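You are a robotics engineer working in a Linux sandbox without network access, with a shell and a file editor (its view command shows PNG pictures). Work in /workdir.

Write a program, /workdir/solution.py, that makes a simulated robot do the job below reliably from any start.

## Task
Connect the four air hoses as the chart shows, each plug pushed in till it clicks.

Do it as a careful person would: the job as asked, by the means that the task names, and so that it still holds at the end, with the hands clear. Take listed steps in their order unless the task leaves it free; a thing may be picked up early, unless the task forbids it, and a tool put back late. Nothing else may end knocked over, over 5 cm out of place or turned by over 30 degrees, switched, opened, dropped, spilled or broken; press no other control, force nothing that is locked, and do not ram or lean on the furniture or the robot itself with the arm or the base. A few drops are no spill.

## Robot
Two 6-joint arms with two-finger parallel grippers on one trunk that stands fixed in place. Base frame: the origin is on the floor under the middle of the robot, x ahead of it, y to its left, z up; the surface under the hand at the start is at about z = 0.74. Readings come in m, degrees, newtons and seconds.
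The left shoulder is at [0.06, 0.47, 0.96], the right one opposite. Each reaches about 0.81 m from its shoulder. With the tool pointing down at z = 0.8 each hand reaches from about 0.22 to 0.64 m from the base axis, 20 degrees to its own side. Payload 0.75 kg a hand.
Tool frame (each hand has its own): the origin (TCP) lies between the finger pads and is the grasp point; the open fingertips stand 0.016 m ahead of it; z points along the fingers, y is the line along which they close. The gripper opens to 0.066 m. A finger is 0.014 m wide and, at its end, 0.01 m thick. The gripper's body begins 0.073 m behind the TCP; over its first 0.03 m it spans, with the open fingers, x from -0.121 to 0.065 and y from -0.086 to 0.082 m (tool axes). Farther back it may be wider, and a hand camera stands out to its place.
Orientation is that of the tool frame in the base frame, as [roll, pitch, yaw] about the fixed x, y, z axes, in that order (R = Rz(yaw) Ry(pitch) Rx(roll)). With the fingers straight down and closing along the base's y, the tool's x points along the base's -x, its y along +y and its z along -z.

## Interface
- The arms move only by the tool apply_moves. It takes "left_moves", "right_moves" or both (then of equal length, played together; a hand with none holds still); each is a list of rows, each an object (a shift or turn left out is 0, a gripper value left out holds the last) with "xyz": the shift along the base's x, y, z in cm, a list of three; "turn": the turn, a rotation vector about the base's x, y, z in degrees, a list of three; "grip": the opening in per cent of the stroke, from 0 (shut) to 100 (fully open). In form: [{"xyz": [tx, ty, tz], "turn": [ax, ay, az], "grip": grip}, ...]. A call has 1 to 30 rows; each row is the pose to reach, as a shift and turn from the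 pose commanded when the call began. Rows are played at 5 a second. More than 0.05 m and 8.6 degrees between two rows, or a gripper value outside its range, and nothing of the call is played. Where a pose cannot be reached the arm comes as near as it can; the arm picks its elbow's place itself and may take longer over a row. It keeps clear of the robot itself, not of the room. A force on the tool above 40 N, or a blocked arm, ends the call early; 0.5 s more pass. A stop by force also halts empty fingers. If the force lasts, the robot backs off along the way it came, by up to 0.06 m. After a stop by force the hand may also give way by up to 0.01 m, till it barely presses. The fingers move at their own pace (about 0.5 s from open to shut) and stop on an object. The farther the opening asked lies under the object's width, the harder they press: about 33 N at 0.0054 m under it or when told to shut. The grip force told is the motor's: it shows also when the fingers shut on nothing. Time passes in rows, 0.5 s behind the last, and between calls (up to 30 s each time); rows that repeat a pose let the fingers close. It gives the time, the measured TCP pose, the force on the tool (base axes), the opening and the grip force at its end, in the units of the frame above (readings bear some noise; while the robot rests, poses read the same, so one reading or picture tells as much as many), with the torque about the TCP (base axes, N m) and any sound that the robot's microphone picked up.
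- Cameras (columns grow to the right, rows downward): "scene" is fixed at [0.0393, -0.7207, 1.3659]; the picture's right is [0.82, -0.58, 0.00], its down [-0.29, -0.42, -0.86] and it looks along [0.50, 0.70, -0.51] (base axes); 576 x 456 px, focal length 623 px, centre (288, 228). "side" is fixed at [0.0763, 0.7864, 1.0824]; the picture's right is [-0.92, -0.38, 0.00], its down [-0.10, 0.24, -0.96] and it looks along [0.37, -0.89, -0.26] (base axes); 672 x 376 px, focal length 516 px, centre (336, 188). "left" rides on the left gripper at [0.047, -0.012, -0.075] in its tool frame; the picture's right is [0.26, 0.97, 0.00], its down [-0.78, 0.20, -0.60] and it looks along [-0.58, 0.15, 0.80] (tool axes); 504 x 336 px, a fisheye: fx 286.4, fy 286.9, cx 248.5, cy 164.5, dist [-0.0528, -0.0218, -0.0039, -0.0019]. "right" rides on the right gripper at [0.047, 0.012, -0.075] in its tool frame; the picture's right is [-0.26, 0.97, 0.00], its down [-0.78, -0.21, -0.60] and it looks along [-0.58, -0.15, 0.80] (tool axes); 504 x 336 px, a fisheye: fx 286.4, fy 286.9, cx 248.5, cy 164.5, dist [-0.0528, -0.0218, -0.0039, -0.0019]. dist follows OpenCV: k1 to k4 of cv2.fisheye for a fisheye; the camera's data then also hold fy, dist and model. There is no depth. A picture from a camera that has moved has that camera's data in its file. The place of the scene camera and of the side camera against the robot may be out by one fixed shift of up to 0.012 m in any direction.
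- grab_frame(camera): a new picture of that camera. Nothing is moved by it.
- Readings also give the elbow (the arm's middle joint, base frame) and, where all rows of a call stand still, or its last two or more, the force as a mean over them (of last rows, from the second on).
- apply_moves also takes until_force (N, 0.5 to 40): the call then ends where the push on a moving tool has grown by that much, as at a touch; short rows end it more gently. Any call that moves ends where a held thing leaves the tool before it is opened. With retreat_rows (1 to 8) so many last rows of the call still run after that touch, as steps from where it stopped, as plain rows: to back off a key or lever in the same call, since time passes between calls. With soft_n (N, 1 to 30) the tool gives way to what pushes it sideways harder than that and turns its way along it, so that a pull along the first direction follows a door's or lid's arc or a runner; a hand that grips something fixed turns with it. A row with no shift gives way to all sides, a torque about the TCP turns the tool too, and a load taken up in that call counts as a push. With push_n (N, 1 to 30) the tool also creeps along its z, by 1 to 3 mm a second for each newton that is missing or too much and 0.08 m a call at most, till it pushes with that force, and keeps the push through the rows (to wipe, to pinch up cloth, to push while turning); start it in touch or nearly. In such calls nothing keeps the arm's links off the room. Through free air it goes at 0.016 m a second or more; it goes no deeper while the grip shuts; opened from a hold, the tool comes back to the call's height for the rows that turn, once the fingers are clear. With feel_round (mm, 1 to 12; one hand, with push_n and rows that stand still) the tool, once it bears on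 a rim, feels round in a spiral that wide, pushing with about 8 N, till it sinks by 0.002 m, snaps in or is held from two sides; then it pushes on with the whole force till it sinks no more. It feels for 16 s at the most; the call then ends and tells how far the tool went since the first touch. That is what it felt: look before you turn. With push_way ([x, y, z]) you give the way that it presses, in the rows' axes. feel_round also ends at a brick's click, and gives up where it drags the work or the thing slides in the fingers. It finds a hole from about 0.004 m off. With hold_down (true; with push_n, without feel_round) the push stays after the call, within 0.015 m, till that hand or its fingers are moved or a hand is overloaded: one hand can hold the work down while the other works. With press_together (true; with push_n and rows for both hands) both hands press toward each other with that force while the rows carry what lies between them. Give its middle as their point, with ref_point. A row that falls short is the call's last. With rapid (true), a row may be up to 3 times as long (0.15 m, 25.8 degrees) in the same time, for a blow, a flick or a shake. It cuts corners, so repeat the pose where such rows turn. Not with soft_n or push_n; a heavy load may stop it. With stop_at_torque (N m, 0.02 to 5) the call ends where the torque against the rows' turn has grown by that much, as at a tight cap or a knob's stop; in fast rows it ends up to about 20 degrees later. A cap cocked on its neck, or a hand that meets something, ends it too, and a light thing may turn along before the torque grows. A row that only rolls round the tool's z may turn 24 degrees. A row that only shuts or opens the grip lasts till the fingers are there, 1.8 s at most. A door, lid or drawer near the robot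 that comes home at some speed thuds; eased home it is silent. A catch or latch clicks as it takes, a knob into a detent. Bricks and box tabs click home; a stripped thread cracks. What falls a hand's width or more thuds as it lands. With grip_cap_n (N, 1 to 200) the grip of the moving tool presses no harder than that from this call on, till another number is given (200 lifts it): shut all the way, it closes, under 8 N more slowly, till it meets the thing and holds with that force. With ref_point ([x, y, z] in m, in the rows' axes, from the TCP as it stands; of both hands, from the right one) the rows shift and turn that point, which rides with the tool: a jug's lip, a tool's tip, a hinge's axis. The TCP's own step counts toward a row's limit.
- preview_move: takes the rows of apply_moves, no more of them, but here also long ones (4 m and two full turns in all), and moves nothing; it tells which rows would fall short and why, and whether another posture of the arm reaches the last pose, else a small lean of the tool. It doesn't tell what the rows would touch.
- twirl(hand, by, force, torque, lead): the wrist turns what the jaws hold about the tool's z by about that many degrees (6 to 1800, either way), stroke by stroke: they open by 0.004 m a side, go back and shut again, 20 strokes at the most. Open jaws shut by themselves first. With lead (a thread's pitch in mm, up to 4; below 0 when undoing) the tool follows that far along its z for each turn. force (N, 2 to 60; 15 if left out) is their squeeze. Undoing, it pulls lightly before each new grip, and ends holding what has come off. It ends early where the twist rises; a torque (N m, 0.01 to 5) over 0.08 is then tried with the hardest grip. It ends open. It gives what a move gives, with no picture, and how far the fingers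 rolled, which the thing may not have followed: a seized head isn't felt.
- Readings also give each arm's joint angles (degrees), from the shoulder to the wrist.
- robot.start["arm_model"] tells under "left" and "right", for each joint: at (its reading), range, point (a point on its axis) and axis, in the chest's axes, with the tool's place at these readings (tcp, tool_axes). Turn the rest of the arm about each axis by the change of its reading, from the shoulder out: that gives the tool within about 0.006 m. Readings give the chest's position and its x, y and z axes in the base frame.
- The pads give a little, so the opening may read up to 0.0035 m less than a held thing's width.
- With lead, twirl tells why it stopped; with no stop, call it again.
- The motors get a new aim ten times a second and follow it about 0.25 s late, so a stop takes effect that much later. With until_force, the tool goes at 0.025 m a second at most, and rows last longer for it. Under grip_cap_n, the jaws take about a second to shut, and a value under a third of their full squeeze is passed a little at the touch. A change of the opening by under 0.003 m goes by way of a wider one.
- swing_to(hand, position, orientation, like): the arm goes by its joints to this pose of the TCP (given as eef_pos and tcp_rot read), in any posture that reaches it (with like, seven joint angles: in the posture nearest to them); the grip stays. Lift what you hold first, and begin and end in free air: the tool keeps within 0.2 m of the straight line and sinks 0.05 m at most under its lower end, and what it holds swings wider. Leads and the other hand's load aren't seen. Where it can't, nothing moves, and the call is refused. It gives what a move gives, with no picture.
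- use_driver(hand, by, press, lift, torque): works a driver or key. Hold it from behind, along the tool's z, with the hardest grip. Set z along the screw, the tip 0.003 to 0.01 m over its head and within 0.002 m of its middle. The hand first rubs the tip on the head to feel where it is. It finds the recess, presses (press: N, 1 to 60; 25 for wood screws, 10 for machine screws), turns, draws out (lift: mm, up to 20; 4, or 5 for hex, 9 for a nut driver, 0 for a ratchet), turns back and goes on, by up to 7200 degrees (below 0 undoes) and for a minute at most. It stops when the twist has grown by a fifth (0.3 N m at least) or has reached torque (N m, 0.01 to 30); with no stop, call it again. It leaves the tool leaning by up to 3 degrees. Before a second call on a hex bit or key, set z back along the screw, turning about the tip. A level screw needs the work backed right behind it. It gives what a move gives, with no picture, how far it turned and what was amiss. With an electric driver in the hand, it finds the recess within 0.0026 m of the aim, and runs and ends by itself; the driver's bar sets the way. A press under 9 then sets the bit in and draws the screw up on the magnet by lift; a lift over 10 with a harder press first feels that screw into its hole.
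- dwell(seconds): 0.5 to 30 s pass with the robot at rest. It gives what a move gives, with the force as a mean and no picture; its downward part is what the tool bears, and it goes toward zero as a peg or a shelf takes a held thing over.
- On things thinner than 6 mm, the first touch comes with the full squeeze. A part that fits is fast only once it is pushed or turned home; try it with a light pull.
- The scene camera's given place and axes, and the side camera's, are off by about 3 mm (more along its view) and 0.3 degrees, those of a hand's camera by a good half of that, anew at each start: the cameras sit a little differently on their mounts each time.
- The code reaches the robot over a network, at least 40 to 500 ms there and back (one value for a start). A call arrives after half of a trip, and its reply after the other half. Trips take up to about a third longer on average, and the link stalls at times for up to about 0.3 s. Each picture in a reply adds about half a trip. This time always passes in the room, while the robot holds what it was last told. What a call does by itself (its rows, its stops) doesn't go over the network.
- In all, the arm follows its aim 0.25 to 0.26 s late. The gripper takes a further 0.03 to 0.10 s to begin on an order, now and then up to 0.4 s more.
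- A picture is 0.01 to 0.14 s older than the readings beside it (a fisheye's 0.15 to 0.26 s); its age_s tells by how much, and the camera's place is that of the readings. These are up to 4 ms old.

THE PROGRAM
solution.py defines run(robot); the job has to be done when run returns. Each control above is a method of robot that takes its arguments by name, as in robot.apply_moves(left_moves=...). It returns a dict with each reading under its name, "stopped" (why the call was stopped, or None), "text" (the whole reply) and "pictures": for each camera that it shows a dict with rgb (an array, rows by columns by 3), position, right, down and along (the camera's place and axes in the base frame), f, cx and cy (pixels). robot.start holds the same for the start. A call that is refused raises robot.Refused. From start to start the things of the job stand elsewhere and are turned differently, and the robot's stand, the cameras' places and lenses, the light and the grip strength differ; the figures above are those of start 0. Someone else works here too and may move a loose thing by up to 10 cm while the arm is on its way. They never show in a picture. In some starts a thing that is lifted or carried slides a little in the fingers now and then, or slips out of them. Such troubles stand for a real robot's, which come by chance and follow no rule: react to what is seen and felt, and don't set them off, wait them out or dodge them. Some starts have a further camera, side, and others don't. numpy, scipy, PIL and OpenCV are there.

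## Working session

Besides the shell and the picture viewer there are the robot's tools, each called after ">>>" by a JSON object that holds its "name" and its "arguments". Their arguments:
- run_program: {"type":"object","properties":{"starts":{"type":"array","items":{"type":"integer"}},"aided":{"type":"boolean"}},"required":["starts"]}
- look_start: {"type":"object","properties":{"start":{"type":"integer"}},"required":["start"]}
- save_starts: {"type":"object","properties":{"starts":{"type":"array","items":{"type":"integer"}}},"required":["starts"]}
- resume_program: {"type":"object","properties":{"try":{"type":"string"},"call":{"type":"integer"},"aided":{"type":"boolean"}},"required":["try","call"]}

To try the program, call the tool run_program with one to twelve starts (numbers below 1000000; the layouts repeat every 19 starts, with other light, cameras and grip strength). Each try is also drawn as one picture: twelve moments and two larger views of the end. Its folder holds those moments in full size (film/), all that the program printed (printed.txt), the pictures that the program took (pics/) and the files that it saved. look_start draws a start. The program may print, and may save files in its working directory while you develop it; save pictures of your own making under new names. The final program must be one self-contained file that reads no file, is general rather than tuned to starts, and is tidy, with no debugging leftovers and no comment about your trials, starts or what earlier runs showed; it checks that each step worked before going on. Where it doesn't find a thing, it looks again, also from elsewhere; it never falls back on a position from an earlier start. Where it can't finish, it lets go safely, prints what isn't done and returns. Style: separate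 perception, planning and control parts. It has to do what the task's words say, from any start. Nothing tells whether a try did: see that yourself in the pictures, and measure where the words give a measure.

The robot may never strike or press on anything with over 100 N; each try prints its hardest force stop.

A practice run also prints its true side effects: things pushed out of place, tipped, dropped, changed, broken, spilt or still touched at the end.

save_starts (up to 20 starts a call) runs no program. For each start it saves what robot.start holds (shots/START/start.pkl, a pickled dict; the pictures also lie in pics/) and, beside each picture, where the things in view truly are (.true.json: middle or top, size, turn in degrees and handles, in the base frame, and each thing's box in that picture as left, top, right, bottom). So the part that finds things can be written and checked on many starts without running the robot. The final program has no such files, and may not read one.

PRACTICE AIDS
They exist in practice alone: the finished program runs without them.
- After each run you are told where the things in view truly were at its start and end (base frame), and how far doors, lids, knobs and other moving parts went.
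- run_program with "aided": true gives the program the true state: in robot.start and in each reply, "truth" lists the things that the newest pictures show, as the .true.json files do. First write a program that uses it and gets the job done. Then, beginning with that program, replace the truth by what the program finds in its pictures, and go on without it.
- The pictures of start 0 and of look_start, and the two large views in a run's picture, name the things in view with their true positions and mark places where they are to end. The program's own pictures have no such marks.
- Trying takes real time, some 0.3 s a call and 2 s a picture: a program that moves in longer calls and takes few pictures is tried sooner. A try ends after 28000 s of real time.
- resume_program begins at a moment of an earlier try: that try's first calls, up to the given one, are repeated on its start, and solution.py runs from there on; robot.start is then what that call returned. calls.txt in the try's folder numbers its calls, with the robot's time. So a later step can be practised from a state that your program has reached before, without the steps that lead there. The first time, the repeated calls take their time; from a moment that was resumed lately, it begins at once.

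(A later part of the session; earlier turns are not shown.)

```bash
cd /workdir && cat src/p5_control.py
```

```text
# ======================================================================================
# Control
# ======================================================================================

class Setback(Exception):
    """A step that didn't work and may be tried again."""


def attempt(step):
    """Do a step; returns whether it worked, and tells why if it didn't."""
    try:
        step()
    except Setback as setback:
        print(f"Setback: {setback}.")
        return False
    return True


class Link:
    """The robot, its latest readings and the number of clicks that it has heard."""

    def __init__(self, robot):
        self.robot, self.readings, self.clicks = robot, robot.start, 0

    def _listen(self, reply):
        self.clicks += any(line.startswith("heard") and ("snap" in line or "click" in line)
                           for line in reply["text"].splitlines())
        return reply

    def move(self, hand, rows):
        """Play rows; returns why they were stopped, or None."""
        try:
            self.readings = self._listen(self.robot.apply_moves(**{hand + "_moves": rows}))
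        except self.robot.Refused as refusal:
            return f"refused: {refusal}"
        return self.readings["stopped"]

    def stay(self, hand):
        """Make the pose that is read the commanded one; returns whether the robot did so."""
        try:
            self.readings = self._listen(self.robot.swing_to(
                hand=hand, position=self.readings[hand + "_eef_pos"],
                orientation=self.readings[hand + "_tcp_rot"], like=self.readings[hand + "_joint angles"]))
        except self.robot.Refused:
            return False
        return not self.readings["stopped"]

    def read_pose(self, hand):
        rotation = Rotation.from_euler("xyz", self.readings[hand + "_tcp_rot"], degrees=True)
        return frame(rotation.as_matrix(), self.readings[hand + "_eef_pos"])


class Arm:
    """Moves one arm to true poses. Its joints sag under load and stop short by their friction,
    so the aim leads the goal by both, and by what the last free move still lacked."""

    SAG = np.radians([0, 0.141, 0.131, 0, 0.5, 0])
    FRICTION = np.radians([0.115, 0.12, 0.4, 0.2, 0.16, 0.2])
    FRICTION_BY_LOAD = np.radians([0, 0.087, 0, 0, 0, 0])
    STIFFNESS = np.array([110, 400, 340, 80, 100, 40])
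    STILL = np.radians([0.06, 0.06, 0.08, 0.12, 0.1, 0.15])
    MOST_BIAS = (0.004, np.radians(1.6))  # At the tool, and in a joint.

    def __init__(self, hand, link, calibration):
        self.hand, self.link, self.calibration = hand, link, calibration
        self.chain = calibration.chains[hand]
        self.aim, self.aim_known = self.joints, False
        self.ways, self.bias, self.bias_at = np.zeros(6), np.zeros(6), self.joints
        self.hold = None

    @property
    def joints(self):
        return self.chain.solve(self.link.read_pose(self.hand))

    @property
    def tool(self):
        return self.calibration.tool(self.hand, self.joints)

    @property
    def opening(self):
        return self.link.readings[self.hand + "_width"]

    @property
    def holds(self):
        return self.hold is not None and self.opening > 0.012

    @property
    def force(self):
        return np.array(self.link.readings[self.hand + "_wrist_force"])

    def _lead(self, joints):
        load = self.chain.holding_torques(joints)
        return self.SAG * load + self.ways * (self.FRICTION + self.FRICTION_BY_LOAD * np.abs(load))

    def _bias(self, joints):
        return self.bias * np.exp(-(np.abs(joints - self.bias_at)[:3].max() / np.radians(15)) ** 2)

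    def _find_aim(self):
        """At the start and after a stop the robot's aim isn't known; set it anew."""
        if not self.aim_known:
            joints = self.joints
            self.aim_known = self.link.stay(self.hand)
            if self.aim_known:
                self.aim = joints

    def follow(self, path, pace=0.03, opening=None, touching=False):
        """Go through these joint readings in rows of about the length pace."""
        self._find_aim()
        aims, joints, driven = [], self.joints, np.zeros(6, bool)
        for goal in path:
            moving = np.abs(goal - joints) > self.STILL
            self.ways = np.where(moving, np.sign(goal - joints), self.ways)
            joints, driven = np.where(moving, goal, joints), driven | moving
            aims.append(goal + self._lead(goal) + self._bias(goal))
        self._play(aims, pace, opening)
        joints = self.joints
        if np.abs(joints - path[-1]).max() > np.radians(3):
            self.aim_known = False
            raise Setback(f"the {self.hand} arm didn't get where it should")
        if not touching:
            self._learn(joints, driven)

    def _learn(self, joints, driven):
        lacking, known = self.aim - joints - self._lead(joints), self._bias(joints)
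        size = (distance(self.chain.forward(joints), self.chain.forward(joints + lacking)), np.abs(lacking).max())
        lacking /= max(1, *np.divide(size, self.MOST_BIAS))
        self.bias, self.bias_at = known + 0.7 * driven * (lacking - known), joints

    def line(self, *goals, pace=0.015, **options):
        """Go straight from one true pose to the next."""
        poses = [self.tool]
        for goal in goals:
            start, twist = poses[-1], twist_between(poses[-1], goal)
            count = int(max(np.linalg.norm(twist[:3]) / pace, np.linalg.norm(twist[3:]) / 0.08)) + 1
            poses += [twisted(start, share * twist) for share in np.linspace(0, 1, count + 1)[1:]]
        self.follow([self.calibration.joints(self.hand, pose) for pose in poses[1:]], **options)

    def press(self, *stages):
        """For each pose and force: aim at the pose, and as far beyond as the joints give under the force."""
        self._find_aim()
        aims = []
        for goal, force in stages:
            joints = self.calibration.joints(self.hand, goal)
            give = self.chain.torques(joints, force) / self.STIFFNESS
            aims.append(joints + self._lead(joints) + self._bias(joints) + give)
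        self._play(aims, 0.008, None)

    def relax(self, goal):
        self.ways = np.zeros(6)
        self.press((goal, np.zeros(3)))

    def grip(self, opening):
        if self.link.move(self.hand, [{"grip": 100 * opening / FULL_OPENING}] * 2):
            self.aim_known = False

    def _play(self, aims, pace, opening):
        steps = [step for first, second in zip([self.aim] + aims, aims)
                 for step in self._steps(first, second, pace)]
        for first in range(0, len(steps), 28):
            batch = steps[first:first + 28]
            origin, rows = self.chain.forward(self.aim), []
            for joints in batch + batch[-1:]:
                twist = twist_between(origin, self.chain.forward(joints))
                shift, rotation = twist.reshape(2, 3) @ origin[:3, :3].T
                rows.append({"xyz": (100 * shift).tolist(), "turn": np.degrees(rotation).tolist()})
            if opening is not None:
                rows[0]["grip"] = 100 * opening / FULL_OPENING
            stopped = self.link.move(self.hand, rows)
            if stopped:
                self.aim, self.aim_known = self.joints, False
                raise Setback(f"the {self.hand} arm: {stopped}")
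            self.aim = batch[-1]

    def _steps(self, first, second, pace):
        """The aims after first, up to second, close enough together to be rows."""
        poses = [self.chain.forward(joints) for joints in np.linspace(first, second, 9)]
        twists = np.array([twist_between(a, b) for a, b in zip(poses, poses[1:])]).reshape(-1, 2, 3)
        shift, angle = 8 * np.linalg.norm(twists, axis=2).max(axis=0)
        count = max(shift / pace, angle / np.radians(7.5), np.abs(second - first).max() / np.radians(12))
        return np.linspace(first, second, int(count) + 2)[1:]


class Eyes:
    """Takes pictures with the hand cameras and keeps calibration, chart and bench up to date."""

    MOST_VIEWS = 24

    def __init__(self, link, calibration, chart, bench):
        self.link, self.calibration, self.chart, self.bench = link, calibration, chart, bench
        self.blanks = {hand: Picture(link.robot.start["pictures"][hand], calibration.mount(hand),
                                     np.eye(4), FULL_OPENING) for hand in HANDS}

    def picture(self, arm):
        data = self.link.robot.grab_frame(camera=arm.hand)["pictures"][arm.hand]
        return Picture(data, arm.tool @ self.calibration.mount(arm.hand), arm.tool, arm.opening)

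    def imagine(self, hand, tool):
        """A picture that tells what would be in view from this pose, past the open fingers."""
        self.blanks[hand].camera = tool @ self.calibration.mount(hand)
        return self.blanks[hand]

    def locate(self, arm, picture, taken=()):
        """The fixture's pose as the picture shows it, or None; an empty hand calibrates on it."""
        fixture, spread = self.calibration.fixture, self.calibration.spread(arm.hand, arm.joints)
        doubt, start = np.sqrt(np.diag(spread)[:3].max()), None
        if doubt > 0.003 and not self.bench.home:
            start = match_rings(picture, fixture, spread, 5 if doubt > 0.012 else 2)
            if start is None:
                return None
        fit = fit_face(picture, fixture, 4 * spread, [*self.bench.home, *taken], start)
        if fit is None or fit.edges < 25 or fit.support < 0.6:
            return None
        seen = inverse(picture.camera) @ fit.pose
        if not arm.hold and self.calibration.count(arm.hand) < self.MOST_VIEWS:
            self.calibration.add_view(arm.hand, arm.joints, seen, fit.information)
            picture.tool, picture.camera = arm.tool, arm.tool @ self.calibration.mount(arm.hand)
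        return picture.camera @ seen

    def look(self, arm, plates=False, rows=False):
        """Look at the table, and read the plates or the chart's rows if told; returns the plugs seen."""
        picture = self.picture(arm)
        seen = self.locate(arm, picture)
        if plates and seen is not None:
            self.chart.read_plates(picture, seen)
        if rows and self.calibration.count(arm.hand):
            self.chart.read_rows(picture, self.calibration.fixture)
        if self.calibration.count(arm.hand) < 2:
            return []
        return self.bench.update(picture, self.calibration.fixture)

    def look_at_held(self, arm, colour):
        """Measure the arm's hold anew; returns the fixture's pose as seen past the plug, or None."""
        picture = self.picture(arm)
        arm.hold = find_held_plug(picture, colour, squared(arm.hold.pose), arm.opening)
        if arm.hold is None:
            raise Setback(f"the {colour} plug isn't between the fingers")
        for part in (BARREL, NIPPLE):
            picture.hidden |= grown(picture.silhouette(carry(picture.tool @ arm.hold.pose, part)), 3)
        return self.locate(arm, picture)

    def look_at_ports(self, arm, colours):
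        """For those of the ports that are well in view: how deep a plug of its colour is in, or None."""
        picture = self.picture(arm)
        seen = self.locate(arm, picture, colours)
        fixture = self.calibration.fixture if seen is None else seen
        return {port: find_seated_plug(picture, colour, fixture, port)
                for port, colour in colours.items() if shows_port(picture, fixture, port)}


class Hands:
    """The arms' skills: going places, picking, laying down and inserting."""

    PARKED = (0.34, 0.36, 0.96, -90, 0)
    NUDGES = 0.0013 * np.array([(0, 0), (0, 0), (0, 1), (0, -1), (1, 0), (-1, 0)])
    # Depths of the tip and forces along the port. A light push from the first touch on lets the
    # tip slide into the bore; a bare feed would let the soft waist carry it off sideways.
    FEEDS = ((-0.002, 1.5), (-0.0015, 3), (-0.0005, 4), (0.0005, 4), (0.0015, 4.5), (0.003, 5),
             (0.005, 5), (0.007, 5))
    PUSHES = ((0.011, 9), (0.014, 14), (0.014, 19), (0.014, 24), (0.014, 29))

    def __init__(self, link, calibration, planner, eyes):
        self.link, self.planner, self.eyes = link, planner, eyes
        self.arms = {hand: Arm(hand, link, calibration) for hand in HANDS}
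        self.clicked = set()

    # --- going places ---

    def go(self, arm, goal, opening=None, height=0.0):
        widest = round(max(arm.opening, opening or 0), 3)
        path = self.planner.route(arm.hand, arm.tool, goal, widest, arm.hold and arm.hold.pose, height)
        if path is None:
            raise Setback(f"there is no clear way for the {arm.hand} hand")
        arm.follow(path, pace=0.02 if arm.hold else 0.04, opening=opening)

    def park(self, hand):
        arm, pose = self.arms[hand], look_out(hand, *self.PARKED)
        if distance(arm.tool, pose) > 0.03:
            self.go(arm, pose, FULL_OPENING)

    def take_turn(self, hand):
        """This hand's arm, with the other one out of its way."""
        self.park(other_hand(hand))
        return self.arms[hand]

    def _carry(self, arm, goal, height):
        """Lift the plug to this height, take it across and lower it to the goal."""
        self.go(arm, goal, height=height + goal[2, 3] - (goal @ arm.hold.pose)[2, 3])
        if not arm.holds:
            raise Setback("the plug slipped out of the fingers")

    # --- picking and laying down ---

    def pick(self, plug, grasp):
        """Take the plug off the table."""
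        arm = self.take_turn(grasp.hand)
        self.go(arm, backed(grasp.tool, HOVER), 0.04)
        grasp = self._regard(arm, plug, grasp, HOVER)
        arm.line(backed(grasp.tool, 0.02), opening=grasp.opening)
        grasp = self._regard(arm, plug, grasp, 0.02)
        arm.line(backed(grasp.tool, 0.012), grasp.tool, pace=0.006, opening=grasp.opening, touching=True)
        if distance(grasp.tool, grasp.sunk) > 0.0015:
            arm.line(grasp.sunk, opening=HALF_SHUT, touching=True)
        self._close_on(arm, plug.colour, plug.pose)
        arm.line(moved(arm.tool, 0.025 * Z), pace=0.008)
        self.eyes.look_at_held(arm, plug.colour)

    def _regard(self, arm, plug, grasp, back):
        """Look at the plug from just behind its grasp, and follow it if it lies elsewhere."""
        for _ in range(3):
            if plug not in self.eyes.look(arm):
                raise Setback(f"the {plug.colour} plug isn't where it was")
            grasp = self.planner.best_grasp(arm.hand, plug, like=grasp)
            if grasp is None:
                raise Setback(f"the {plug.colour} plug can't be grasped as it lies")
            twist = twist_between(arm.tool, backed(grasp.tool, back))
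            if np.linalg.norm(twist[:2]) < 0.15 * back + 0.002 and np.linalg.norm(twist[3:]) < 0.15:
                return grasp
            if back < HOVER:
                arm.line(backed(arm.tool, 0.02), backed(grasp.tool, back + 0.02), backed(grasp.tool, back))
            else:
                self.go(arm, backed(grasp.tool, back))
        raise Setback(f"the {plug.colour} plug doesn't stay where it is seen")

    @staticmethod
    def _close_on(arm, colour, pose):
        expected = squared(inverse(arm.tool) @ pose)
        arm.grip(0)
        if not 0.0135 < arm.opening < 0.018:
            raise Setback(f"the fingers closed to {1000 * arm.opening:.1f} mm, not on the {colour} plug alone")
        arm.hold = Hold(expected, False)

    def set_aside(self, arm, plug, shunned):
        """Lay the held plug down where it can be grasped well; the place joins the shunned ones."""
        tip = carry(inverse(self.planner.calibration.fixture) @ arm.tool @ arm.hold.pose, PLUG_TIP * X)
        if tip[0] > -0.008 and abs(tip[2]) < 0.02:
            arm.line(moved(arm.tool, -(tip[0] + STAND_OFF) * X), pace=0.006)
        spot = self.planner.best_spot(plug, arm.hand, arm.hold, shunned)
        if spot is None:
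            raise Setback(f"there is no place to lay the {plug.colour} plug down")
        shunned.append(spot)
        self._lay_down(arm, plug, spot)

    def _lay_down(self, arm, plug, spot):
        def laying_pose():
            tool = spot @ inverse(squared(arm.hold.pose))
            return moved(tool, max(0, TABLE_Z + 0.001 - carry(tool, finger_points(0.02))[:, 2].min()) * Z)

        height = min(CARRY_Z, TABLE_Z + 0.03 + 0.3 * distance(arm.tool, laying_pose()))
        self._carry(arm, moved(laying_pose(), 0.022 * Z), height)
        self.eyes.look_at_held(arm, plug.colour)
        arm.line(laying_pose(), pace=0.006, touching=True)
        if arm.tool[2, 3] > laying_pose()[2, 3] + 0.008:
            arm.line(moved(arm.tool, 0.015 * Z))
            raise Setback(f"something lies under the {plug.colour} plug")
        plug.pose = spot
        self.let_go(arm)

    @staticmethod
    def let_go(arm):
        arm.hold = None
        arm.grip(0.026)
        arm.line(backed(arm.tool, 0.045))

    # --- inserting ---

    def insert(self, arm, plug, planned):
        """Bring the held plug to its port and push it home; returns whether it is in the port."""
        approach = arm.hold.firm and self.planner.approach(arm.hand, plug.port, arm.hold.pose, planned)
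        if approach:
            self._carry(arm, approach.tool(-STAND_OFF), CARRY_Z)
        for nudge in self.NUDGES:
            approach = approach and self._sight(arm, plug, approach)
            if approach:
                arm.line(approach.tool(-0.007, nudge), pace=0.008)
                approach = self._sight(arm, plug, approach)
            if not approach:
                return False
            self._enter(arm, approach, nudge)
            if approach.entered(arm.tool):
                self._push_home(arm, approach)
            if approach.entered(arm.tool):
                return True
            arm.line(approach.tool(-0.02), pace=0.006)
        return False

    def _sight(self, arm, plug, earlier):
        """The approach anew, by plug and port as one picture shows them."""
        seen = self.eyes.look_at_held(arm, plug.colour)
        approach = arm.hold.firm and self.planner.approach(arm.hand, plug.port, arm.hold.pose,
                                                           True, earlier.roll)
        if approach:
            mouths = [carry(fixture, PORT_Y[plug.port] * Y)
                      for fixture in (approach.fixture, earlier.fixture if seen is None else seen)]
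            approach.fixture = moved(approach.fixture, mouths[1] - mouths[0])
        return approach

    def _enter(self, arm, approach, nudge):
        """Feed the tip into the bore."""
        arm.line(approach.tool(-0.0028, nudge), pace=0.0025, touching=True)
        arm.press(*[(approach.tool(depth, nudge), force * approach.fixture[:3, 0])
                    for depth, force in self.FEEDS])

    def _push_home(self, arm, approach):
        """Push harder by steps until the plug clicks."""
        clicks = self.link.clicks
        for depth, force in self.PUSHES:
            pressed = attempt(lambda: arm.press((approach.tool(depth), force * approach.fixture[:3, 0])))
            if not pressed or self.link.clicks > clicks or np.linalg.norm(arm.force) > 35:
                break
        attempt(lambda: arm.relax(approach.tool(min(approach.tip(arm.tool)[0], NIPPLE_LENGTH))))
        if self.link.clicks > clicks:
            self.clicked.add(approach.port)

    def press_seated(self, port, colour, depth):
        """Take hold of a plug that sits in its port, and push it on."""
        hand, approach = self.planner.strongest_approach(port)
        if approach is None:
            raise Setback(f"the seated {colour} plug is out of reach")
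        arm, tool = self.take_turn(hand), approach.tool(depth)
        self.go(arm, backed(tool, HOVER), 0.03)
        arm.line(backed(tool, 0.02))
        arm.line(tool, pace=0.006)
        try:
            self._close_on(arm, colour, tool @ approach.held)
            self._push_home(arm, approach)
        finally:
            self.let_go(arm)


def look_out(hand, x, y, z, yaw, lean):
    """A pose to look from, given for the left hand and mirrored for the right one."""
    return frame(tool_axes(*np.radians([SIDE[hand] * yaw, lean])), (x, SIDE[hand] * y, z))
```

```bash
cd /workdir && cat src/p6_job.py src/dev.py; cat seg.sh; cat t_view.py; cat t_plan.py; cat t_reg.py
```

```text
# ======================================================================================
# Job
# ======================================================================================

OVERVIEWS = ((0.33, 0.1, 1.0, 0, 38), (0.33, -0.02, 1.0, 0, 38), (0.33, 0.2, 1.02, 0, 38),
             (0.37, 0.08, 0.97, 0, 42))
LOOK_OUTS = (Hands.PARKED, (0.34, 0.2, 0.95, -85, 0), (0.34, 0.12, 0.95, 80, 0),
             (0.34, 0.3, 0.95, 80, 0), (0.24, 0.12, 0.98, 0, -5), (0.25, 0.3, 0.97, 0, -5),
             (0.26, 0.02, 0.96, 0, 0), (0.32, 0.06, 0.94, 0, 12), (0.32, 0.2, 0.94, 0, 12),
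             (0.32, 0.34, 0.94, 0, 12))
HOME_DEPTH = NIPPLE_LENGTH - 0.002
MOST_STEPS = 40


def calibration_poses(hand, fixture):
    """Poses that show the fixture's face from near by and from several sides."""
    side = SIDE[hand]
    for back, y, z, yaw, lean, roll in ((0.15, 0.14, 0.93, 0, 32, 0), (0.11, 0.12, 0.86, 30, 30, 0),
                                        (0.12, 0.1, 0.85, -75, 25, 15), (0.09, 0.17, 0.85, -40, 25, -10),
                                        (0.08, 0.06, 0.84, 0, 30, -15), (0.09, 0.27, 0.84, 0, 32, 5)):
        place = (fixture[0, 3] - back, side * max(0.02, y + side * fixture[1, 3]), z)
        yield frame(tool_axes(*np.radians([side * yaw, lean, side * roll])), place)


class Job:
    def __init__(self, robot):
        self.link = Link(robot)
        start = robot.start
        chest = frame(nearest_rotation(np.array(start["chest axes"]).T), start["chest position"])
        chains = {hand: Chain(start["arm_model"][hand], chest) for hand in HANDS}
        mounts = {}
        for hand in HANDS:
            data = start["pictures"][hand]
            axes = nearest_rotation(np.array([data["right"], data["down"], data["along"]]).T)
            mounts[hand] = inverse(self.link.read_pose(hand)) @ frame(axes, data["position"])
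        self.calibration, self.chart, self.bench = Calibration(chains, mounts), Chart(), Bench()
        self.planner = Planner(self.calibration, self.bench)
        self.eyes = Eyes(self.link, self.calibration, self.chart, self.bench)
        self.hands = Hands(self.link, self.calibration, self.planner, self.eyes)
        self.pressed_again = []

    # --- looking ---

    def stand(self, hand, pose):
        """The arm, brought to this pose with open fingers; None if it doesn't get there."""
        arm = self.hands.arms[hand]
        twist = twist_between(arm.tool, pose)
        if np.linalg.norm(twist[:3]) < 0.02 and np.linalg.norm(twist[3:]) < 0.15:
            return arm
        if self._is_free(hand, pose) and attempt(
                lambda: self.hands.go(self.hands.take_turn(hand), pose, FULL_OPENING)):
            return arm
        return None

    def _is_free(self, hand, pose):
        return self.planner.reaches(hand, pose) and self.planner.clearance(pose, FULL_OPENING) > 0.025

    def look_from(self, hand, pose, **reading):
        arm = self.stand(hand, pose)
        if arm:
            self.eyes.look(arm, **reading)

    def _views(self, places):
        views = [(hand, look_out(hand, *place)) for hand in HANDS for place in places]
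        return [view for view in views if self._is_free(*view)]

    def _face_views(self, *stands):
        """Views toward the fixture from all along it; a stand is distance, height and lean."""
        return self._views([(self.calibration.fixture[0, 3] - back, y, z, yaw, lean)
                            for back, z, lean in stands
                            for y in np.arange(-0.08, 0.4, 0.04) for yaw in (0, -20)])

    def _take_best(self, views, worth):
        """Take out the view whose picture is worth the most, less the effort of getting there."""
        def promise(view):
            hand, pose = view
            other = self.hands.arms[other_hand(hand)]
            effort = distance(self.hands.arms[hand].tool, pose)
            if effort > 0.02:
                effort += distance(other.tool, look_out(other.hand, *Hands.PARKED))
            return worth(self.eyes.imagine(hand, pose)) - effort

        return views.pop(np.argmax([promise(view) for view in views]))

    def calibrate(self, hand):
        """Look at the fixture from several sides; returns whether it was seen often enough."""
        for place in OVERVIEWS:
            self.look_from(hand, look_out(hand, *place), plates=True, rows=True)
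            if self.calibration.count(hand):
                break
        for _ in range(2):
            for pose in calibration_poses(hand, self.calibration.fixture):
                if self.calibration.count(hand):
                    self.look_from(hand, pose, plates=True)
            if self.calibration.count(hand) >= 4:
                return True
        return False

    def read_chart(self):
        """The wiring, after as many looks at chart and plates as it takes; None if it stays unsure."""
        views = self._face_views((0.1, 0.86, 32), (0.16, 0.99, 38), (0.16, 1.06, 38))
        for _ in range(14):
            if self.chart.wiring():
                break
            fixture = self.calibration.fixture
            view = self._take_best(views, self.chart.worth_of_pictures(fixture))
            self.look_from(*view, plates=True, rows=True)
        return self.chart.wiring()

    def survey(self, most_views):
        """Look over the table until all loose plugs are seen."""
        views = self._views(LOOK_OUTS)
        for _ in range(min(most_views, len(views))):
            if self.bench.accounted_for():
                return
            self.look_from(*self._take_best(views, self.bench.worth_of_pictures(self.calibration.fixture)))

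    def inspect(self, colours):
        """Look at all of these ports and note which of them hold their plugs."""
        views, unseen = self._face_views((0.1, 0.89, 26)), dict(colours)
        for _ in range(8):
            if not unseen:
                return
            arm = self.stand(*self._take_best(views, lambda picture: sum(
                shows_port(picture, self.calibration.fixture, port) for port in unseen)))
            for port in self.check_ports(arm, unseen) if arm else ():
                del unseen[port]

    def check_ports(self, arm, colours):
        """Note which of these ports hold their plugs; returns the ports that were in view.

        A plug that sits short of home, or wasn't heard to click, is pushed again.
        """
        depths = self.eyes.look_at_ports(arm, colours)
        for port, depth in depths.items():
            self.bench.home.pop(port, None)
            if depth is None:
                continue
            sure = depth > HOME_DEPTH and port in self.hands.clicked
            if not sure and self.pressed_again.count(port) < 2:
                self.pressed_again.append(port)
                attempt(lambda: self.hands.press_seated(port, colours[port], depth))
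            self.bench.seat(port, colours[port])
        return list(depths)

    # --- working ---

    def work(self, plug, grasp):
        """Take a plug and put it into its port or, if this hand can't, lay it down for a better grasp."""
        arm, shunned = self.hands.arms[grasp.hand], []
        self.planner.handed_over = None
        if not attempt(lambda: self._plug_in(arm, plug, grasp)):
            self.planner.failures.append(grasp.manner)
        for _ in range(3):
            if arm.holds and attempt(lambda: self.hands.set_aside(arm, plug, shunned)):
                self.planner.handed_over = plug.port
        if arm.opening < 0.02 or arm.tool[2, 3] < TABLE_Z + 0.05:
            attempt(lambda: self.hands.let_go(arm))
        self.bench.disturb()
        if distance(arm.tool, port_pose(self.calibration.fixture, plug.port)) < 0.07:
            self.check_ports(arm, {plug.port: plug.colour})

    def _plug_in(self, arm, plug, grasp):
        self.hands.pick(plug, grasp)
        if self.hands.insert(arm, plug, grasp.direct):
            self.bench.seat(plug.port, plug.colour)
            self.hands.let_go(arm)
        elif grasp.direct:
            self.planner.failures.append(grasp.manner)

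    def connect(self, wiring):
        """Work plug by plug until an inspection finds all of them home, or nothing more can be done."""
        colours = {port: colour for colour, ports in wiring.items() for port in ports}
        for _ in range(MOST_STEPS):
            self.survey(4)
            step = self.planner.next_step(wiring)
            if step is None:
                self.inspect(colours)
                self.bench.disturb()
                self.survey(2 * len(LOOK_OUTS))
                step = self.planner.next_step(wiring)
            if step is None:
                break
            self.work(*step)
        for port, colour in colours.items():
            if port not in self.bench.home:
                print(f"Not done: a {colour} plug isn't in port {port + 1} from the left.")
            elif port not in self.hands.clicked:
                print(f"Not sure: the {colour} plug in port {port + 1} from the left wasn't heard to click.")

    def run(self):
        if not all(self.calibrate(hand) for hand in HANDS):
            print("Not done: no hose is connected, as the valve block and the devices weren't found.")
        elif not self.read_chart():
            print("Not done: no hose is connected, as the chart couldn't be read.")
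        else:
            self.connect(self.chart.wiring())
        for hand in HANDS:
            attempt(lambda: self.hands.park(hand))


def run(robot):
    Job(robot).run()


# ---- development wrapper (not part of the final program) ----
import pickle, time, traceback, builtins
np.set_printoptions(precision=2, suppress=True, linewidth=200)
_CAP = 1200
LOG = []; _OUT = []; _SUM = []; _STATE = []
def _n(): return len(LOG) - 1
def _log(*a): _OUT.append(' '.join(map(str, a)))
def print(*a): _log('!!', *a); _SUM.append('#%d ' % _n() + ' '.join(map(str, a))[:110])
class _Rec:
    def __init__(s, r): s._r = r; s.start = r.start; s.Refused = r.Refused; LOG.append(('start', {}, r.start))
    def __getattr__(s, k):
        f = getattr(s._r, k)
        def g(**a):
            if LOG[-1][2].get('time_s', 0) > _CAP and k == 'apply_moves': raise SystemError('time cap')
            try: r = f(**a)
            except s.Refused as e: _log('REFUSED', k, e); raise
            LOG.append((k, a, r))
            for l in r['text'].splitlines():
                if l.startswith('heard'): _log('      #%d' % _n(), l)
            return r
        return g
def _pose(T):
    return '(%.4f %.4f %.4f) yaw %.1f pitch %.1f' % (*T[:3, 3], np.degrees(heading(T)), np.degrees(np.arcsin(T[2, 0])))
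def _wrap(cls, name, after=None, before=None):
    f = getattr(cls, name); static = isinstance(cls.__dict__[name], staticmethod)
    def g(*a, **k):
        if before: before(*a, **k)
        t = time.process_time(); r = f(*a, **k)
        _CPU[name] = _CPU.get(name, 0) + time.process_time() - t
        if after: after(r, *a, **k)
        return r
    setattr(cls, name, staticmethod(g) if static else g)
_CPU = {}
def _follow(r, s, path, *a, **k):
    g = s.calibration.tool(s.hand, path[-1])
    _log('      #%d %s t=%.0f' % (_n(), s.hand[0], s.link.readings['time_s']), s.tool[:3, 3] * 1000, 'miss', (s.tool - g)[:3, 3] * 1000, 'bias', np.degrees(s.bias), 'F', s.force, 'w', s.opening)
_wrap(Arm, 'follow', _follow)
_wrap(Arm, 'press', lambda r, s, *st: _log('      #%d press %.0f' % (_n(), np.linalg.norm(st[-1][1])), 'miss', (s.tool - st[-1][0])[:3, 3] * 1000, np.degrees(twist_between(st[-1][0], s.tool)[3:]), 'lack', np.degrees(s.aim - s.joints), 'F', s.force, 'w', s.opening))
_wrap(Arm, 'grip', lambda r, s, o: _log('      #%d grip' % _n(), o, s.opening, 'F', s.force, _pose(s.tool)))
def _loc(r, s, arm, *a, **k):
    c = s.calibration
    _log('    #%d locate' % _n(), arm.hand, None if r is None else twist_between(c.fixture, r) * ([1000] * 3 + [57.3] * 3), _pose(c.fixture), np.degrees(c.offsets(arm.hand)))
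_wrap(Eyes, 'locate', _loc)
def _plugs(r): return '; '.join('%s%s %.3f %.3f %.3f %.0f l%.1f' % (p.colour[0], '' if p.port is None else p.port, *p.pose[:3, 3], np.degrees(heading(p.pose)), p.lead) for p in r)
_wrap(Eyes, 'look', lambda r, s, arm, **k: _log('    #%d plugs' % _n(), _plugs(r), ('chart', s.chart.pose[:2, 3], len(s.chart.labels)) if k else ''))
def _pic(r, s, arm): _STATE.append(dict(n=_n(), hand=arm.hand, camera=r.camera, tool=r.tool, opening=arm.opening, fixture=s.calibration.fixture, home=dict(s.bench.home), hold=arm.hold and arm.hold.pose, values=s.calibration.values, loose=[(p.colour, p.pose, p.port) for p in s.bench.loose]))
_wrap(Eyes, 'picture', _pic)
_wrap(Eyes, 'look_at_held', lambda r, s, arm, c: _log('    #%d held' % _n(), arm.hold.pose[:3, 3] * 1000, 'lean %.1f yaw %.1f' % (np.degrees(np.arctan2(arm.hold.pose[2, 0], -arm.hold.pose[0, 0])), np.degrees(arm.hold.pose[1, 0])), 'firm', arm.hold.firm, 'w', arm.opening))
_wrap(Eyes, 'look_at_ports', lambda r, s, arm, c: _log('    #%d PORTS' % _n(), {p: d and round(d * 1000, 1) for p, d in r.items()}))
def _g(g): return '%s cost %.1f direct %d' % (g.manner, g.cost, g.direct)
def _step(r, s, w):
    _log('STEP #%d' % _n(), r and (r[0].colour, _pose(r[0].pose), _g(r[1]))); _log('   known', _plugs(s.bench.loose), 'stale', [p.port for p in s.bench.loose if p not in s.bench.fresh])
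    if r: _SUM.append('%s%d%s' % (r[0].colour[0], r[0].port, r[1].hand[0].upper()))
_wrap(Planner, 'next_step', _step)
_wrap(Planner, 'best_spot'); _wrap(Job, 'survey'); _wrap(Planner, 'route')
_wrap(Hands, '_regard', lambda r, s, arm, p, g, b: _log('  REGARD', _g(r), _pose(p.pose)))
_wrap(Hands, '_lay_down', None, lambda s, arm, p, spot: (_log('  LAY', _pose(spot)), _SUM.append('lay')))
_wrap(Hands, '_sight', lambda r, s, arm, p, a: _log('  SIGHT', r and (r.tip(arm.tool) * 1000, round(np.degrees(r.roll)))))
_wrap(Hands, '_enter', lambda r, s, arm, a, n: (_log('  ENTER', a.entered(arm.tool), a.tip(arm.tool) * 1000, 'nudge', n * 1000), a.entered(arm.tool) or _SUM.append('miss')))
_wrap(Hands, '_push_home', lambda r, s, arm, a: (_log('  PUSH', a.port in s.clicked, a.tip(arm.tool) * 1000), _SUM.append('click' if a.port in s.clicked else 'NOCLICK')))
_wrap(Hands, 'press_seated', None, lambda s, *a: print('press_seated', a))
_wrap(Job, 'read_chart', lambda r, s: (_log('CHART #%d' % _n(), r, '\n', np.hstack([s.chart._likeness(sp, ports) for sp, ports, _ in s.chart.COLUMNS])), _SUM.append('chart#%d' % _n() + ('' if r == {'yellow': (2, 6), 'green': (3, 7), 'blue': (4, 0), 'red': (5, 1)} else ' WRONG'))))
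_wrap(Job, 'inspect', None, lambda s, c: (_log('INSPECT #%d' % _n()), _SUM.append('inspect')))
_wrap(Job, '_take_best')
_run = run
def run(robot):
    try: _run(_Rec(robot))
    except Exception: print(traceback.format_exc()[-300:]); _log(traceback.format_exc())
    finally:
        _log('cpu', {k: round(v) for k, v in _CPU.items()})
        open('log.txt', 'w').write('\n'.join(_OUT) + '\n'); builtins.print(' '.join(_SUM)[-700:], 't=%.0f' % max(r.get('time_s', 0) for _, _, r in LOG))
        pickle.dump(_STATE, open('state.pkl', 'wb'))
        pickle.dump([(k, a, dict(r, pictures={c: {n: v for n, v in p.items() if n != 'rgb'} for c, p in r['pictures'].items()})) for k, a, r in LOG], open('log.pkl', 'wb'))
#!/bin/bash
# seg.sh RUN from to : log lines between call numbers
awk -v a=$2 -v b=$3 '{ if (match($0,/#[0-9]+/)) n=substr($0,RSTART+1,RLENGTH-1)+0; if (n>=a && n<=b) print }' runs/$1/log.txt | grep -v "${4:- locate }" | sed 's/bias \[[^]]*\] //; s/  */ /g' | cut -c1-${W:-190}
from t_rec import *
import json
from mont import mont
def state(run): return {s['n']:s for s in pickle.load(open(f'runs/{run}/state.pkl','rb'))}
def load(run,n,S=None):
    S=S or state(run); s=S[n]; fs=sorted((f for f in __import__('os').listdir(f'runs/{run}/pics') if f.endswith('png') and not f.startswith('000')),key=lambda f:int(f.split('_')[0]))
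    f=f"runs/{run}/pics/"+fs[len(fs)-len(S)+sorted(S).index(n)][:-4]; assert f.endswith(s['hand'])
    d=json.load(open(f+'.json')); d['rgb']=cv2.imread(f+'.png')[...,::-1].copy()
    return Picture(d,s['camera'],s['tool'],s['opening']),d['rgb'][...,::-1].copy(),s
def draw(im,pic,pose,col=(255,0,255),k=1):
    for P in (BARREL,NIPPLE):
        u=(pic.project(carry(pose,P))+0.5)*k-0.5; cv2.polylines(im,[cv2.convexHull(np.round(u*16).astype(np.int32))],True,col,1,cv2.LINE_AA,4)
if __name__=='__main__':
    ims=[];lab=[]
    for a in sys.argv[1:]:
        run,ns=a.split(':'); S=state(run)
        for n in ns.split(','):
            n=max(k for k in S if k<=int(n)); pic,im,s=load(run,n,S)
            if s['hold'] is None:
                b=Bench(); b.home=s['home']
                for p in b.update(pic,s['fixture']): draw(im,pic,p.pose)
            ims.append(im); lab.append(f'{run}#{n}')
    mont(ims,3 if len(ims)>4 else 2,'v/a.png',1,lab)
import pickle,time,sys
src=''.join(open('src/'+f).read() for f in sorted(__import__('os').listdir('src')) if f[0]=='p')
exec(src)
from cam import truth
np.set_printoptions(precision=2,suppress=True,linewidth=190)
YC=dict(zip(range(19),[0,.1,-.05,0,-.1,.05,.05,.05,-.05,0,-.1,0,0,-.05,-.1,0,-.05,0,-.1]))
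WIRING={'yellow':(2,6),'green':(3,7),'blue':(4,0),'red':(5,1)}
class R: pass
for n in map(int,sys.argv[1:]):
    r=R(); r.start=pickle.load(open(f'shots/{n}/start.pkl','rb')); job=Job(r); cal,b,pl=job.calibration,job.bench,job.planner
    cal.values[24]=(0.555 if n in(9,11,12,15,17) else 0.505)-0.53; cal.values[25]=YC[n]
    for t in truth(n):
        if 'plug' in t['name']:
            c=t['name'].split()[0]; yaw=np.radians((t['yaw']+90)%180-90+(90 if c in('yellow','green') else -90))
            b.loose.append(Plug(c,twisted(lying_pose(*t['centre'][:2],yaw),np.r_[-0.003,0,0,0,0,0]),1,0.2))
    print('layout',n,cal.fixture[:2,3],len(job._views(LOOK_OUTS)),[sum(job._is_free(h,p) for p in calibration_poses(h,cal.fixture)) for h in HANDS],len(job._face_views((0.1,0.89,26))))
    for k in range(20):
        t=time.time(); st=pl.next_step(WIRING)
        if st is None: print('   STUCK' if b.loose else '   done',[(p.colour,p.pose[:2,3]) for p in b.loose]); break
        p,g=st; held=squared(inverse(g.tool)@p.pose); firm=abs(g.manner[4])<22
        a=firm and pl.approach(g.hand,p.port,held,True); t1=time.time()
        spot=None if a else pl.best_spot(p,g.hand,Hold(held,firm),[])
        print('  ',p.colour,p.pose[:2,3],'%.0f'%np.degrees(heading(p.pose)),g.manner,'%.1f'%g.cost,g.direct,'roll',a and round(np.degrees(a.roll)),'' if spot is None else ('spot',spot[:2,3],round(np.degrees(heading(spot)))),'')
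        pl.handed_over=None
        if a: b.loose.remove(p); b.home[p.port]=p.colour
        elif spot is None: print('NO SPOT'); break
        else: p.pose=spot; pl.handed_over=p.port
from t_view import *
import time
old={}; exec(''.join(open('src_010/'+f).read() for f in sorted(os.listdir('src_010')) if f[0]=='p'),old)
ims=[];lab=[];tot=[0,0];T=[0,0]
for run in sys.argv[1:]:
    S=state(run)
    for n,s in list(S.items())[1::2]:
        if s['hold'] is not None: continue
        t=time.time(); pic,im,s=load(run,n,S); b=Bench(); b.home=s['home']; new=b.update(pic,s['fixture']); T[1]+=time.time()-t
        t=time.time(); P=Picture; Picture=old['Picture']; load.__globals__['Picture']=Picture; pic0,_,_=load(run,n,S); load.__globals__['Picture']=Picture=P
        b=old['Bench'](); b.home=s['home']; o=b.update(pic0,s['fixture']); T[0]+=time.time()-t
        tot[0]+=len(o); tot[1]+=len(new)
        lost=[p for p in o if all(distance(p.pose,q.pose)>0.004 for q in new)]; got=[p for p in new if all(distance(p.pose,q.pose)>0.004 for q in o)]
        if lost or got:
            for p in lost: draw(im,pic,p.pose,(255,255,0))
            for p in got: draw(im,pic,p.pose)
            c=pic.project((lost+got)[0].pose[:3,3]); k=cv2.getRectSubPix(im,(100,100),tuple(map(float,c))); ims.append(cv2.resize(k,(200,200),interpolation=cv2.INTER_CUBIC)); lab.append(f'{run[-2:]}#{n} '+' '.join('%.0f'%(1000*p.pose[2,3]) for p in got))
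print(tot,T,len(ims)); mont(ims[:48],8,'v/a.png',1,lab)
```

View /workdir/start0/pics/000_scene.png

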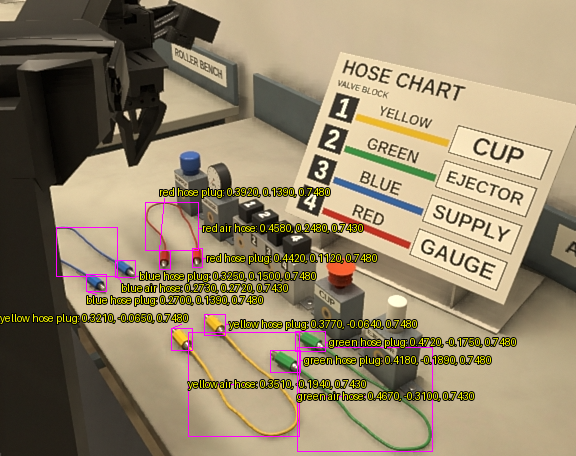

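```bash
cd /workdir && ls runs | tr '\n' ' '; for r in runs/013*; do echo $r; tail -c 800 $r/printed.txt; done; cat t_dbg.py; cat t_rec.py; python3 t_picks.py 013 | tail -40
```

```text
002_start13 003_start1 003_start4 003_start7 004_start0 005_start4 006_start1 007_start1 008_start1 009_start12 009_start9 010_start0 010_start1 010_start9 011_start0 011_start1 011_start16 011_start17 011_start5 011_start9 012_start0 013_start21 013_start22 013_start23 013_start25 013_start26 013_start27 013_start28 013_start29 013_start32 013_start33 013_start35 013_start37 runs/013_start21
66 Setback: the right arm didn't get where it should. #266 Setback: there is no place to lay the yellow plug down. #266 Setback: there is no place to lay the yellow plug down. #269 Setback: the right arm didn't get where it should. y2L lay #282 Setback: the left arm didn't get where it should. lay #284 Setback: the left arm: stopped in row 22 (left hand): the force on the tool passed its limit at 40 N (the read lay #286 Setback: the left arm: stopped in row 13 (left hand): the arm was blocked; the commanded pose is now the measu y6R #294 Setback: the right arm didn't get where it should. y2L lay y2R click y6R click inspect #362 press_seated (4, 'blue', np.float64(0.011923096005923336)) click t=754
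runs/013_start22
chart#39 g7R click r1L click b0L click g3R click y6R click r5L click b4L click y2R lay y2L click inspect t=538
runs/013_start23
#11 Not done: no hose is connected, as the valve block and the devices weren't found. t=20
runs/013_start25
etback: the fingers closed to 0.0 mm, not on the green plug alone. g3L #360 Setback: the fingers closed to 0.1 mm, not on the green plug alone. g3L #376 Setback: the fingers closed to 0.0 mm, not on the green plug alone. g3R #390 Setback: the green plug isn't where it was. inspect g3L #415 Setback: the fingers closed to 0.2 mm, not on the green plug alone. g3R #435 Setback: the fingers closed to 0.0 mm, not on the green plug alone. g3R #448 Setback: the fingers closed to 0.3 mm, not on the green plug alone. g3L #460 Setback: the fingers closed to 0.0 mm, not on the green plug alone. inspect g3R #485 Setback: the fingers closed to 0.0 mm, not on the green plug alone. g3R lay g3R click inspect t=1068
runs/013_start26
chart#36 g7R lay g7R click b0L click r1L click y6R click b4L click g3R click r5L click y2L click inspect t=487
runs/013_start27
chart#34 g7R lay g7R click r1L click y6R click g3R miss click r5R click b0L click y2R click b4L lay b4R lay b4R click inspect t=484
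runs/013_start28
: stopped in row 4 (right hand): the held thing left the tool; the commanded pose is now b0L click g7R #116 Setback: the fingers closed to 0.0 mm, not on the green plug alone. g7R #127 Setback: the fingers closed to 0.1 mm, not on the green plug alone. g7R #139 Setback: the right arm: stopped in row 4 (right hand): the held thing left the tool; the commanded pose is now y2R lay y2R lay y2R lay y2R lay y2R lay y2R lay y2R lay y2R lay y2R lay y2R lay y2R lay y2R lay y2R lay y2R lay y2R lay y2R lay y2R lay y2R lay y2R lay y2R lay y2R lay y2R lay y2R lay y2R lay y2R lay y2R lay y2R #635 ~~~~~~~~~~~~~~~~~~~~^^^^^^^^^^^^^^^^^^^^^^^^^^^
  File "solution.py", line 2099, in g
    if LOG[-1][2].get('t t=1218
runs/013_start29
chart#34 g7R click r1L click b0L click g3R click y6R miss click r5L lay r5R click b4R click y2R #223 Setback: the yellow plug isn't where it was. y2R click inspect t=415
runs/013_start32
chart#36 r1L lay r1L click g7R click b0L click y6R click g3R miss miss click r5L lay r5R click y2R click b4L #252 Setback: the blue plug isn't between the fingers. b4L click inspect t=447
runs/013_start33
ack: the yellow plug isn't where it was. b0L lay b0L click y6R #195 Setback: the yellow plug isn't where it was. r5L lay r5R click y6R #243 Setback: the yellow plug isn't where it was. g3R #249 Setback: the green plug isn't where it was. y6R #260 Setback: there is no place to lay the yellow plug down. #260 Setback: there is no place to lay the yellow plug down. #260 Setback: there is no place to lay the yellow plug down. b4R click y2R #290 Setback: the yellow plug isn't where it was. g3R #300 Setback: the right arm: stopped in row 2 (right hand): the held thing left the tool; the commanded pose is now y6R #309 Setback: the yellow plug isn't where it was. y2R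 click g3R click y6R click inspect t=725
runs/013_start35
chart#49 g7R lay g7R click b0L click r1L lay r1L click y6R click g3R lay g3R click r5L lay r5R click b4L #295 Setback: the left arm: stopped in row 4 (left hand): the arm was blocked; the commanded pose is now the measur NOCLICK #300 press_seated (4, 'blue', np.float64(0.009521511448116818)) #310 Setback: the right arm: stopped in row 3 (right hand): the force on the tool passed its limit at 40 N (the rea NOCLICK y2R click inspect #339 press_seated (4, 'blue', np.float64(0.010563996273655323)) NOCLICK #356 Not sure: the blue plug in port 5 from the left wasn't heard to click. t=637
runs/013_start37
e commanded pose is now t g7R click r1L #106 Setback: the left arm: stopped in row 4 (left hand): the held thing left the tool; the commanded pose is now t r1L #120 Setback: the fingers closed to 27.4 mm, not on the red plug alone. #122 Setback: the left arm: stopped in row 3 (left hand): the held thing left the tool; the commanded pose is now t y6R #133 Setback: the right arm didn't get where it should. r1L #147 Setback: the fingers closed to 24.0 mm, not on the red plug alone. y6R click g3R click r1L #210 Setback: the fingers closed to 0.2 mm, not on the red plug alone. r1L lay r1L click b0L click r5L lay r5R click y2R click inspect #407 Not done: a blue plug isn't in port 5 from the left. t=819
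from t_view import *
run,n,colour=sys.argv[1],int(sys.argv[2]),sys.argv[3]
pic,im,s=load(run,n)
b=Bench(); b.home=s['home']; cov=b._standing_things(pic,s['fixture'])
_f=fit_outline
def fit_outline_dbg(*a,**k):
    r=_f(*a,**k); print('fit',r and (r.support,r.edges,r.pose[:3,3])); return r
find_lying_plugs.__globals__['fit_outline']=fit_outline_dbg
_m=match_barrel
def m(*a): 
    r=_m(*a); print('match',r[1],r[2]); return r
find_lying_plugs.__globals__['match_barrel']=m
print(find_lying_plugs(pic,colour,~cov))
g=lambda m:cv2.cvtColor((m*255).astype(np.uint8),cv2.COLOR_GRAY2BGR)
mont([im,g(pic.masks[colour]),g(cov),g(np.clip(pic.layers[colour],0,1))],2,'v/a.png',1,['','mask','cov','layer'])
import pickle,sys,os
exec(''.join(open('src/'+f).read() for f in sorted(os.listdir('src')) if f[0]=='p'))
np.set_printoptions(precision=2,suppress=True,linewidth=200)
class R: pass
def read_pose(s,h): return frame(Rotation.from_euler('xyz',s[h+'_tcp_rot'],degrees=True).as_matrix(),s[h+'_eef_pos'])
def chains(s):
    chest=frame(nearest_rotation(np.array(s['chest axes']).T),s['chest position']); return {h:Chain(s['arm_model'][h],chest) for h in HANDS}
def moves(run):
    L=pickle.load(open(f'runs/{run}/log.pkl','rb')); ch=chains(L[0][2]); C={h:read_pose(L[0][2],h) for h in HANDS}; out=[]; last=L[0][2]
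    for n,(k,a,r) in enumerate(L):
        if k=='swing_to': C[a['hand']]=frame(Rotation.from_euler('xyz',a['orientation'],degrees=True).as_matrix(),a['position'])
        if k=='apply_moves':
            for h in HANDS:
                if h+'_moves' in a:
                    P=[frame(turn(np.radians(w.get('turn',[0,0,0])),1.0)@C[h][:3,:3],C[h][:3,3]+np.array(w.get('xyz',[0,0,0]))/100) for w in a[h+'_moves']]
                    aims=np.array([ch[h].solve(p) for p in [C[h]]+P]); C[h]=read_pose(r,h) if r['stopped'] else P[-1]
                    out.append(dict(n=n,h=h,aims=aims,q0=ch[h].solve(read_pose(last,h)),q=ch[h].solve(read_pose(r,h)),qr=np.radians(r[h+'_joint angles'])[Chain.JOINTS],F=np.array(r.get(h+'_mean force') or r[h+'_wrist_force']),T=np.array(r[h+'_torque']),ch=ch[h],stopped=r['stopped']))
        if 'left_eef_pos' in r: last=r
    return out
if __name__=='__main__':
    for m in moves(sys.argv[1]):
        if int(sys.argv[2])<=m['n']<=int(sys.argv[3]):
            print(m['n'],m['h'][0],'q',np.degrees(m['q']),'q-qr',np.degrees(m['q']-m['qr']),'dq',np.degrees(m['q']-m['q0']),'lack',np.degrees(m['aims'][-1]-m['q']),m['F'])
start21 #69 l 0.031 22 14 0 missz 1.4 Fz 6.1 w 16.4 rise 0.0 [-3.04 0.64 16.1 ] lean 21.7 yaw 1.2 True w 0.0164
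start21 #345 r 0.031 16 -14 0 missz 1.9 Fz 5.4 w 15.5 rise -0.2 [-2.83 -0.14 15.13] lean 15.0 yaw 0.2 True w 0.0154
start22 #47 r 0.031 16 -14 0 missz 2.1 Fz 9.1 w 15.9 rise -0.1 [-1.17 0.32 13.45] lean 18.1 yaw -1.0 True w 0.016
start22 #208 r 0.031 28 14 0 missz 1.5 Fz 10.6 w 16.5 rise -0.1 [-2.27 0.13 15.4 ] lean 28.5 yaw -0.1 True w 0.0165
start25 #284 r 0.031 28 14 0 missz 1.9 Fz 10.9 w 16.3 rise -0.3 [-2.83 0.35 14.4 ] lean 25.7 yaw -0.7 True w 0.0163
start26 #82 l 0.031 22 14 0 missz 1.8 Fz 4.7 w 16.5 rise -0.0 [-0.6 0.61 14.2 ] lean 22.8 yaw 0.3 True w 0.0165
start27 #235 l 0.031 28 -14 0 missz 1.7 Fz 11.6 w 16.3 rise -0.1 [-4.12 0.75 17.95] lean 29.2 yaw 0.2 False w 0.0163
start37 #120 l 0.031 35 14 45 missz 2.4 Fz 16.5 w 27.4 rise 0.0 FAIL the fingers closed to 27.4 m
start26 #43 r 0.031 16 -21 0 missz 3.6 Fz 17.8 w 16.4 rise -0.3 [-2.37 0.14 19.2 ] lean 12.5 yaw -0.2 False w 0.0164
start27 #45 r 0.031 16 -21 0 missz 2.9 Fz 13.6 w 16.5 rise 0.2 [-3.32 0.11 18.37] lean 13.3 yaw -0.2 False w 0.0165
start32 #44 l 0.031 16 21 0 missz 3.3 Fz 14.4 w 16.4 rise -0.1 [-1.45 0.49 19.31] lean 11.0 yaw -0.1 False w 0.0164
start33 #61 r 0.031 8 -21 0 missz 1.4 Fz 6.8 w 16.4 rise 0.0 [-2.12 0.28 15.62] lean 0.4 yaw -1.1 True w 0.0164
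start25 #460 l 0.024 35 -21 -45 missz 6.8 Fz 9.8 w 0.0 rise 3.4 FAIL the fingers closed to 0.0 mm
start25 #485 r 0.024 35 -21 -30 missz 3.4 Fz 7.2 w 0.0 rise 5.2 FAIL the fingers closed to 0.0 mm
start25 #242 r 0.028 8 21 -30 missz 2.6 Fz 8.6 w 14.0 rise 0.8 FAIL the green plug isn't between
start25 #497 r 0.031 35 -21 -15 missz 1.6 Fz 4.7 w 16.5 rise 0.4 [-3.27 1.14 22.62] lean 39.0 yaw 1.8 False w 0.0159
start26 #201 l 0.031 28 -21 -15 missz 2.6 Fz 10.5 w 15.5 rise -0.2 [-3.77 0.51 16.45] lean 26.8 yaw 0.9 True w 0.0155
start37 #210 l 0.031 28 21 30 missz 4.1 Fz 11.9 w 0.2 rise 7.1 FAIL the fingers closed to 0.2 mm
start37 #225 l 0.024 16 28 0 missz 3.0 Fz 10.8 w 15.7 rise -0.2 [-0.34 0.39 18.3 ] lean 15.5 yaw 0.3 False w 0.0157
start25 #202 r 0.028 28 28 0 missz -0.6 Fz 4.8 w 15.5 rise -0.2 [-3.36 0.13 24.08] lean 18.5 yaw 1.1 False w 0.0155
start28 #39 r 0.028 8 -28 0 missz 2.9 Fz 3.0 w 0.1 rise 4.6 FAIL the fingers closed to 0.1 mm
start33 #157 l 0.028 35 -28 0 missz 0.3 Fz 6.8 w 15.3 rise 0.8 [-3.66 1.35 25.59] lean 30.9 yaw 1.1 False w 0.0153
start28 #77 r 0.031 8 -28 0 missz 4.2 Fz 14.8 w 15.0 rise 0.5 FAIL the right arm: stopped in ro
start35 #134 l 0.031 8 28 0 missz 3.1 Fz 12.1 w 15.4 rise -0.3 [-0.76 0.53 17.56] lean 9.2 yaw 0.1 False w 0.0155
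start37 #49 l 0.031 16 28 0 missz 2.7 Fz 14.1 w 15.0 rise 0.8 [-2.09 0.48 21.89] lean 10.1 yaw -0.6 False w 0.015
start25 #255 r 0.024 22 -28 -15 missz 4.8 Fz 8.3 w 0.1 rise 3.6 FAIL the fingers closed to 0.1 mm
start25 #435 r 0.024 35 -28 -45 missz 4.8 Fz 10.0 w 0.0 rise 2.3 FAIL the fingers closed to 0.0 mm
start25 #448 r 0.024 35 -28 -30 missz 5.0 Fz 9.8 w 0.3 rise 3.6 FAIL the fingers closed to 0.3 mm
start28 #127 r 0.024 28 -28 -45 missz 7.0 Fz 12.1 w 0.1 rise 4.8 FAIL the fingers closed to 0.1 mm
start33 #133 l 0.024 35 -28 15 missz 3.5 Fz 9.0 w 14.1 rise 2.2 FAIL the left arm: stopped in row
start25 #415 l 0.028 35 -28 -45 missz 2.3 Fz 5.9 w 0.2 rise 1.1 FAIL the fingers closed to 0.2 mm
start28 #138 r 0.028 8 -28 -15 missz 1.4 Fz 5.5 w 13.6 rise 1.2 FAIL the right arm: stopped in ro
start21 #260 r 0.031 22 28 160 missz 3.5 Fz 10.6 w 16.4 rise -0.1 [10.47 8.65 25.66] lean 172.2 yaw 0.0 False w 0.0163
start25 #267 l 0.031 22 28 -140 missz 6.0 Fz 6.4 w 0.0 rise 3.5 FAIL the fingers closed to 0.0 mm
start25 #348 r 0.031 35 -28 -15 missz 5.0 Fz 10.6 w 0.0 rise 1.2 FAIL the fingers closed to 0.0 mm
start25 #360 l 0.031 35 -28 -30 missz 4.0 Fz 10.4 w 0.1 rise 4.6 FAIL the fingers closed to 0.1 mm
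start25 #376 l 0.031 28 -28 -45 missz 3.2 Fz 7.9 w 0.0 rise -2.3 FAIL the fingers closed to 0.0 mm
start28 #116 r 0.031 22 -28 -30 missz 7.2 Fz 8.8 w 0.0 rise 4.3 FAIL the fingers closed to 0.0 mm
start37 #65 l 0.031 8 28 15 missz 3.1 Fz 8.3 w 17.9 rise 0.1 FAIL the left arm: stopped in row
start37 #105 l 0.031 28 28 15 missz 3.0 Fz 13.2 w 15.2 rise 1.5 FAIL the left arm: stopped in row
```

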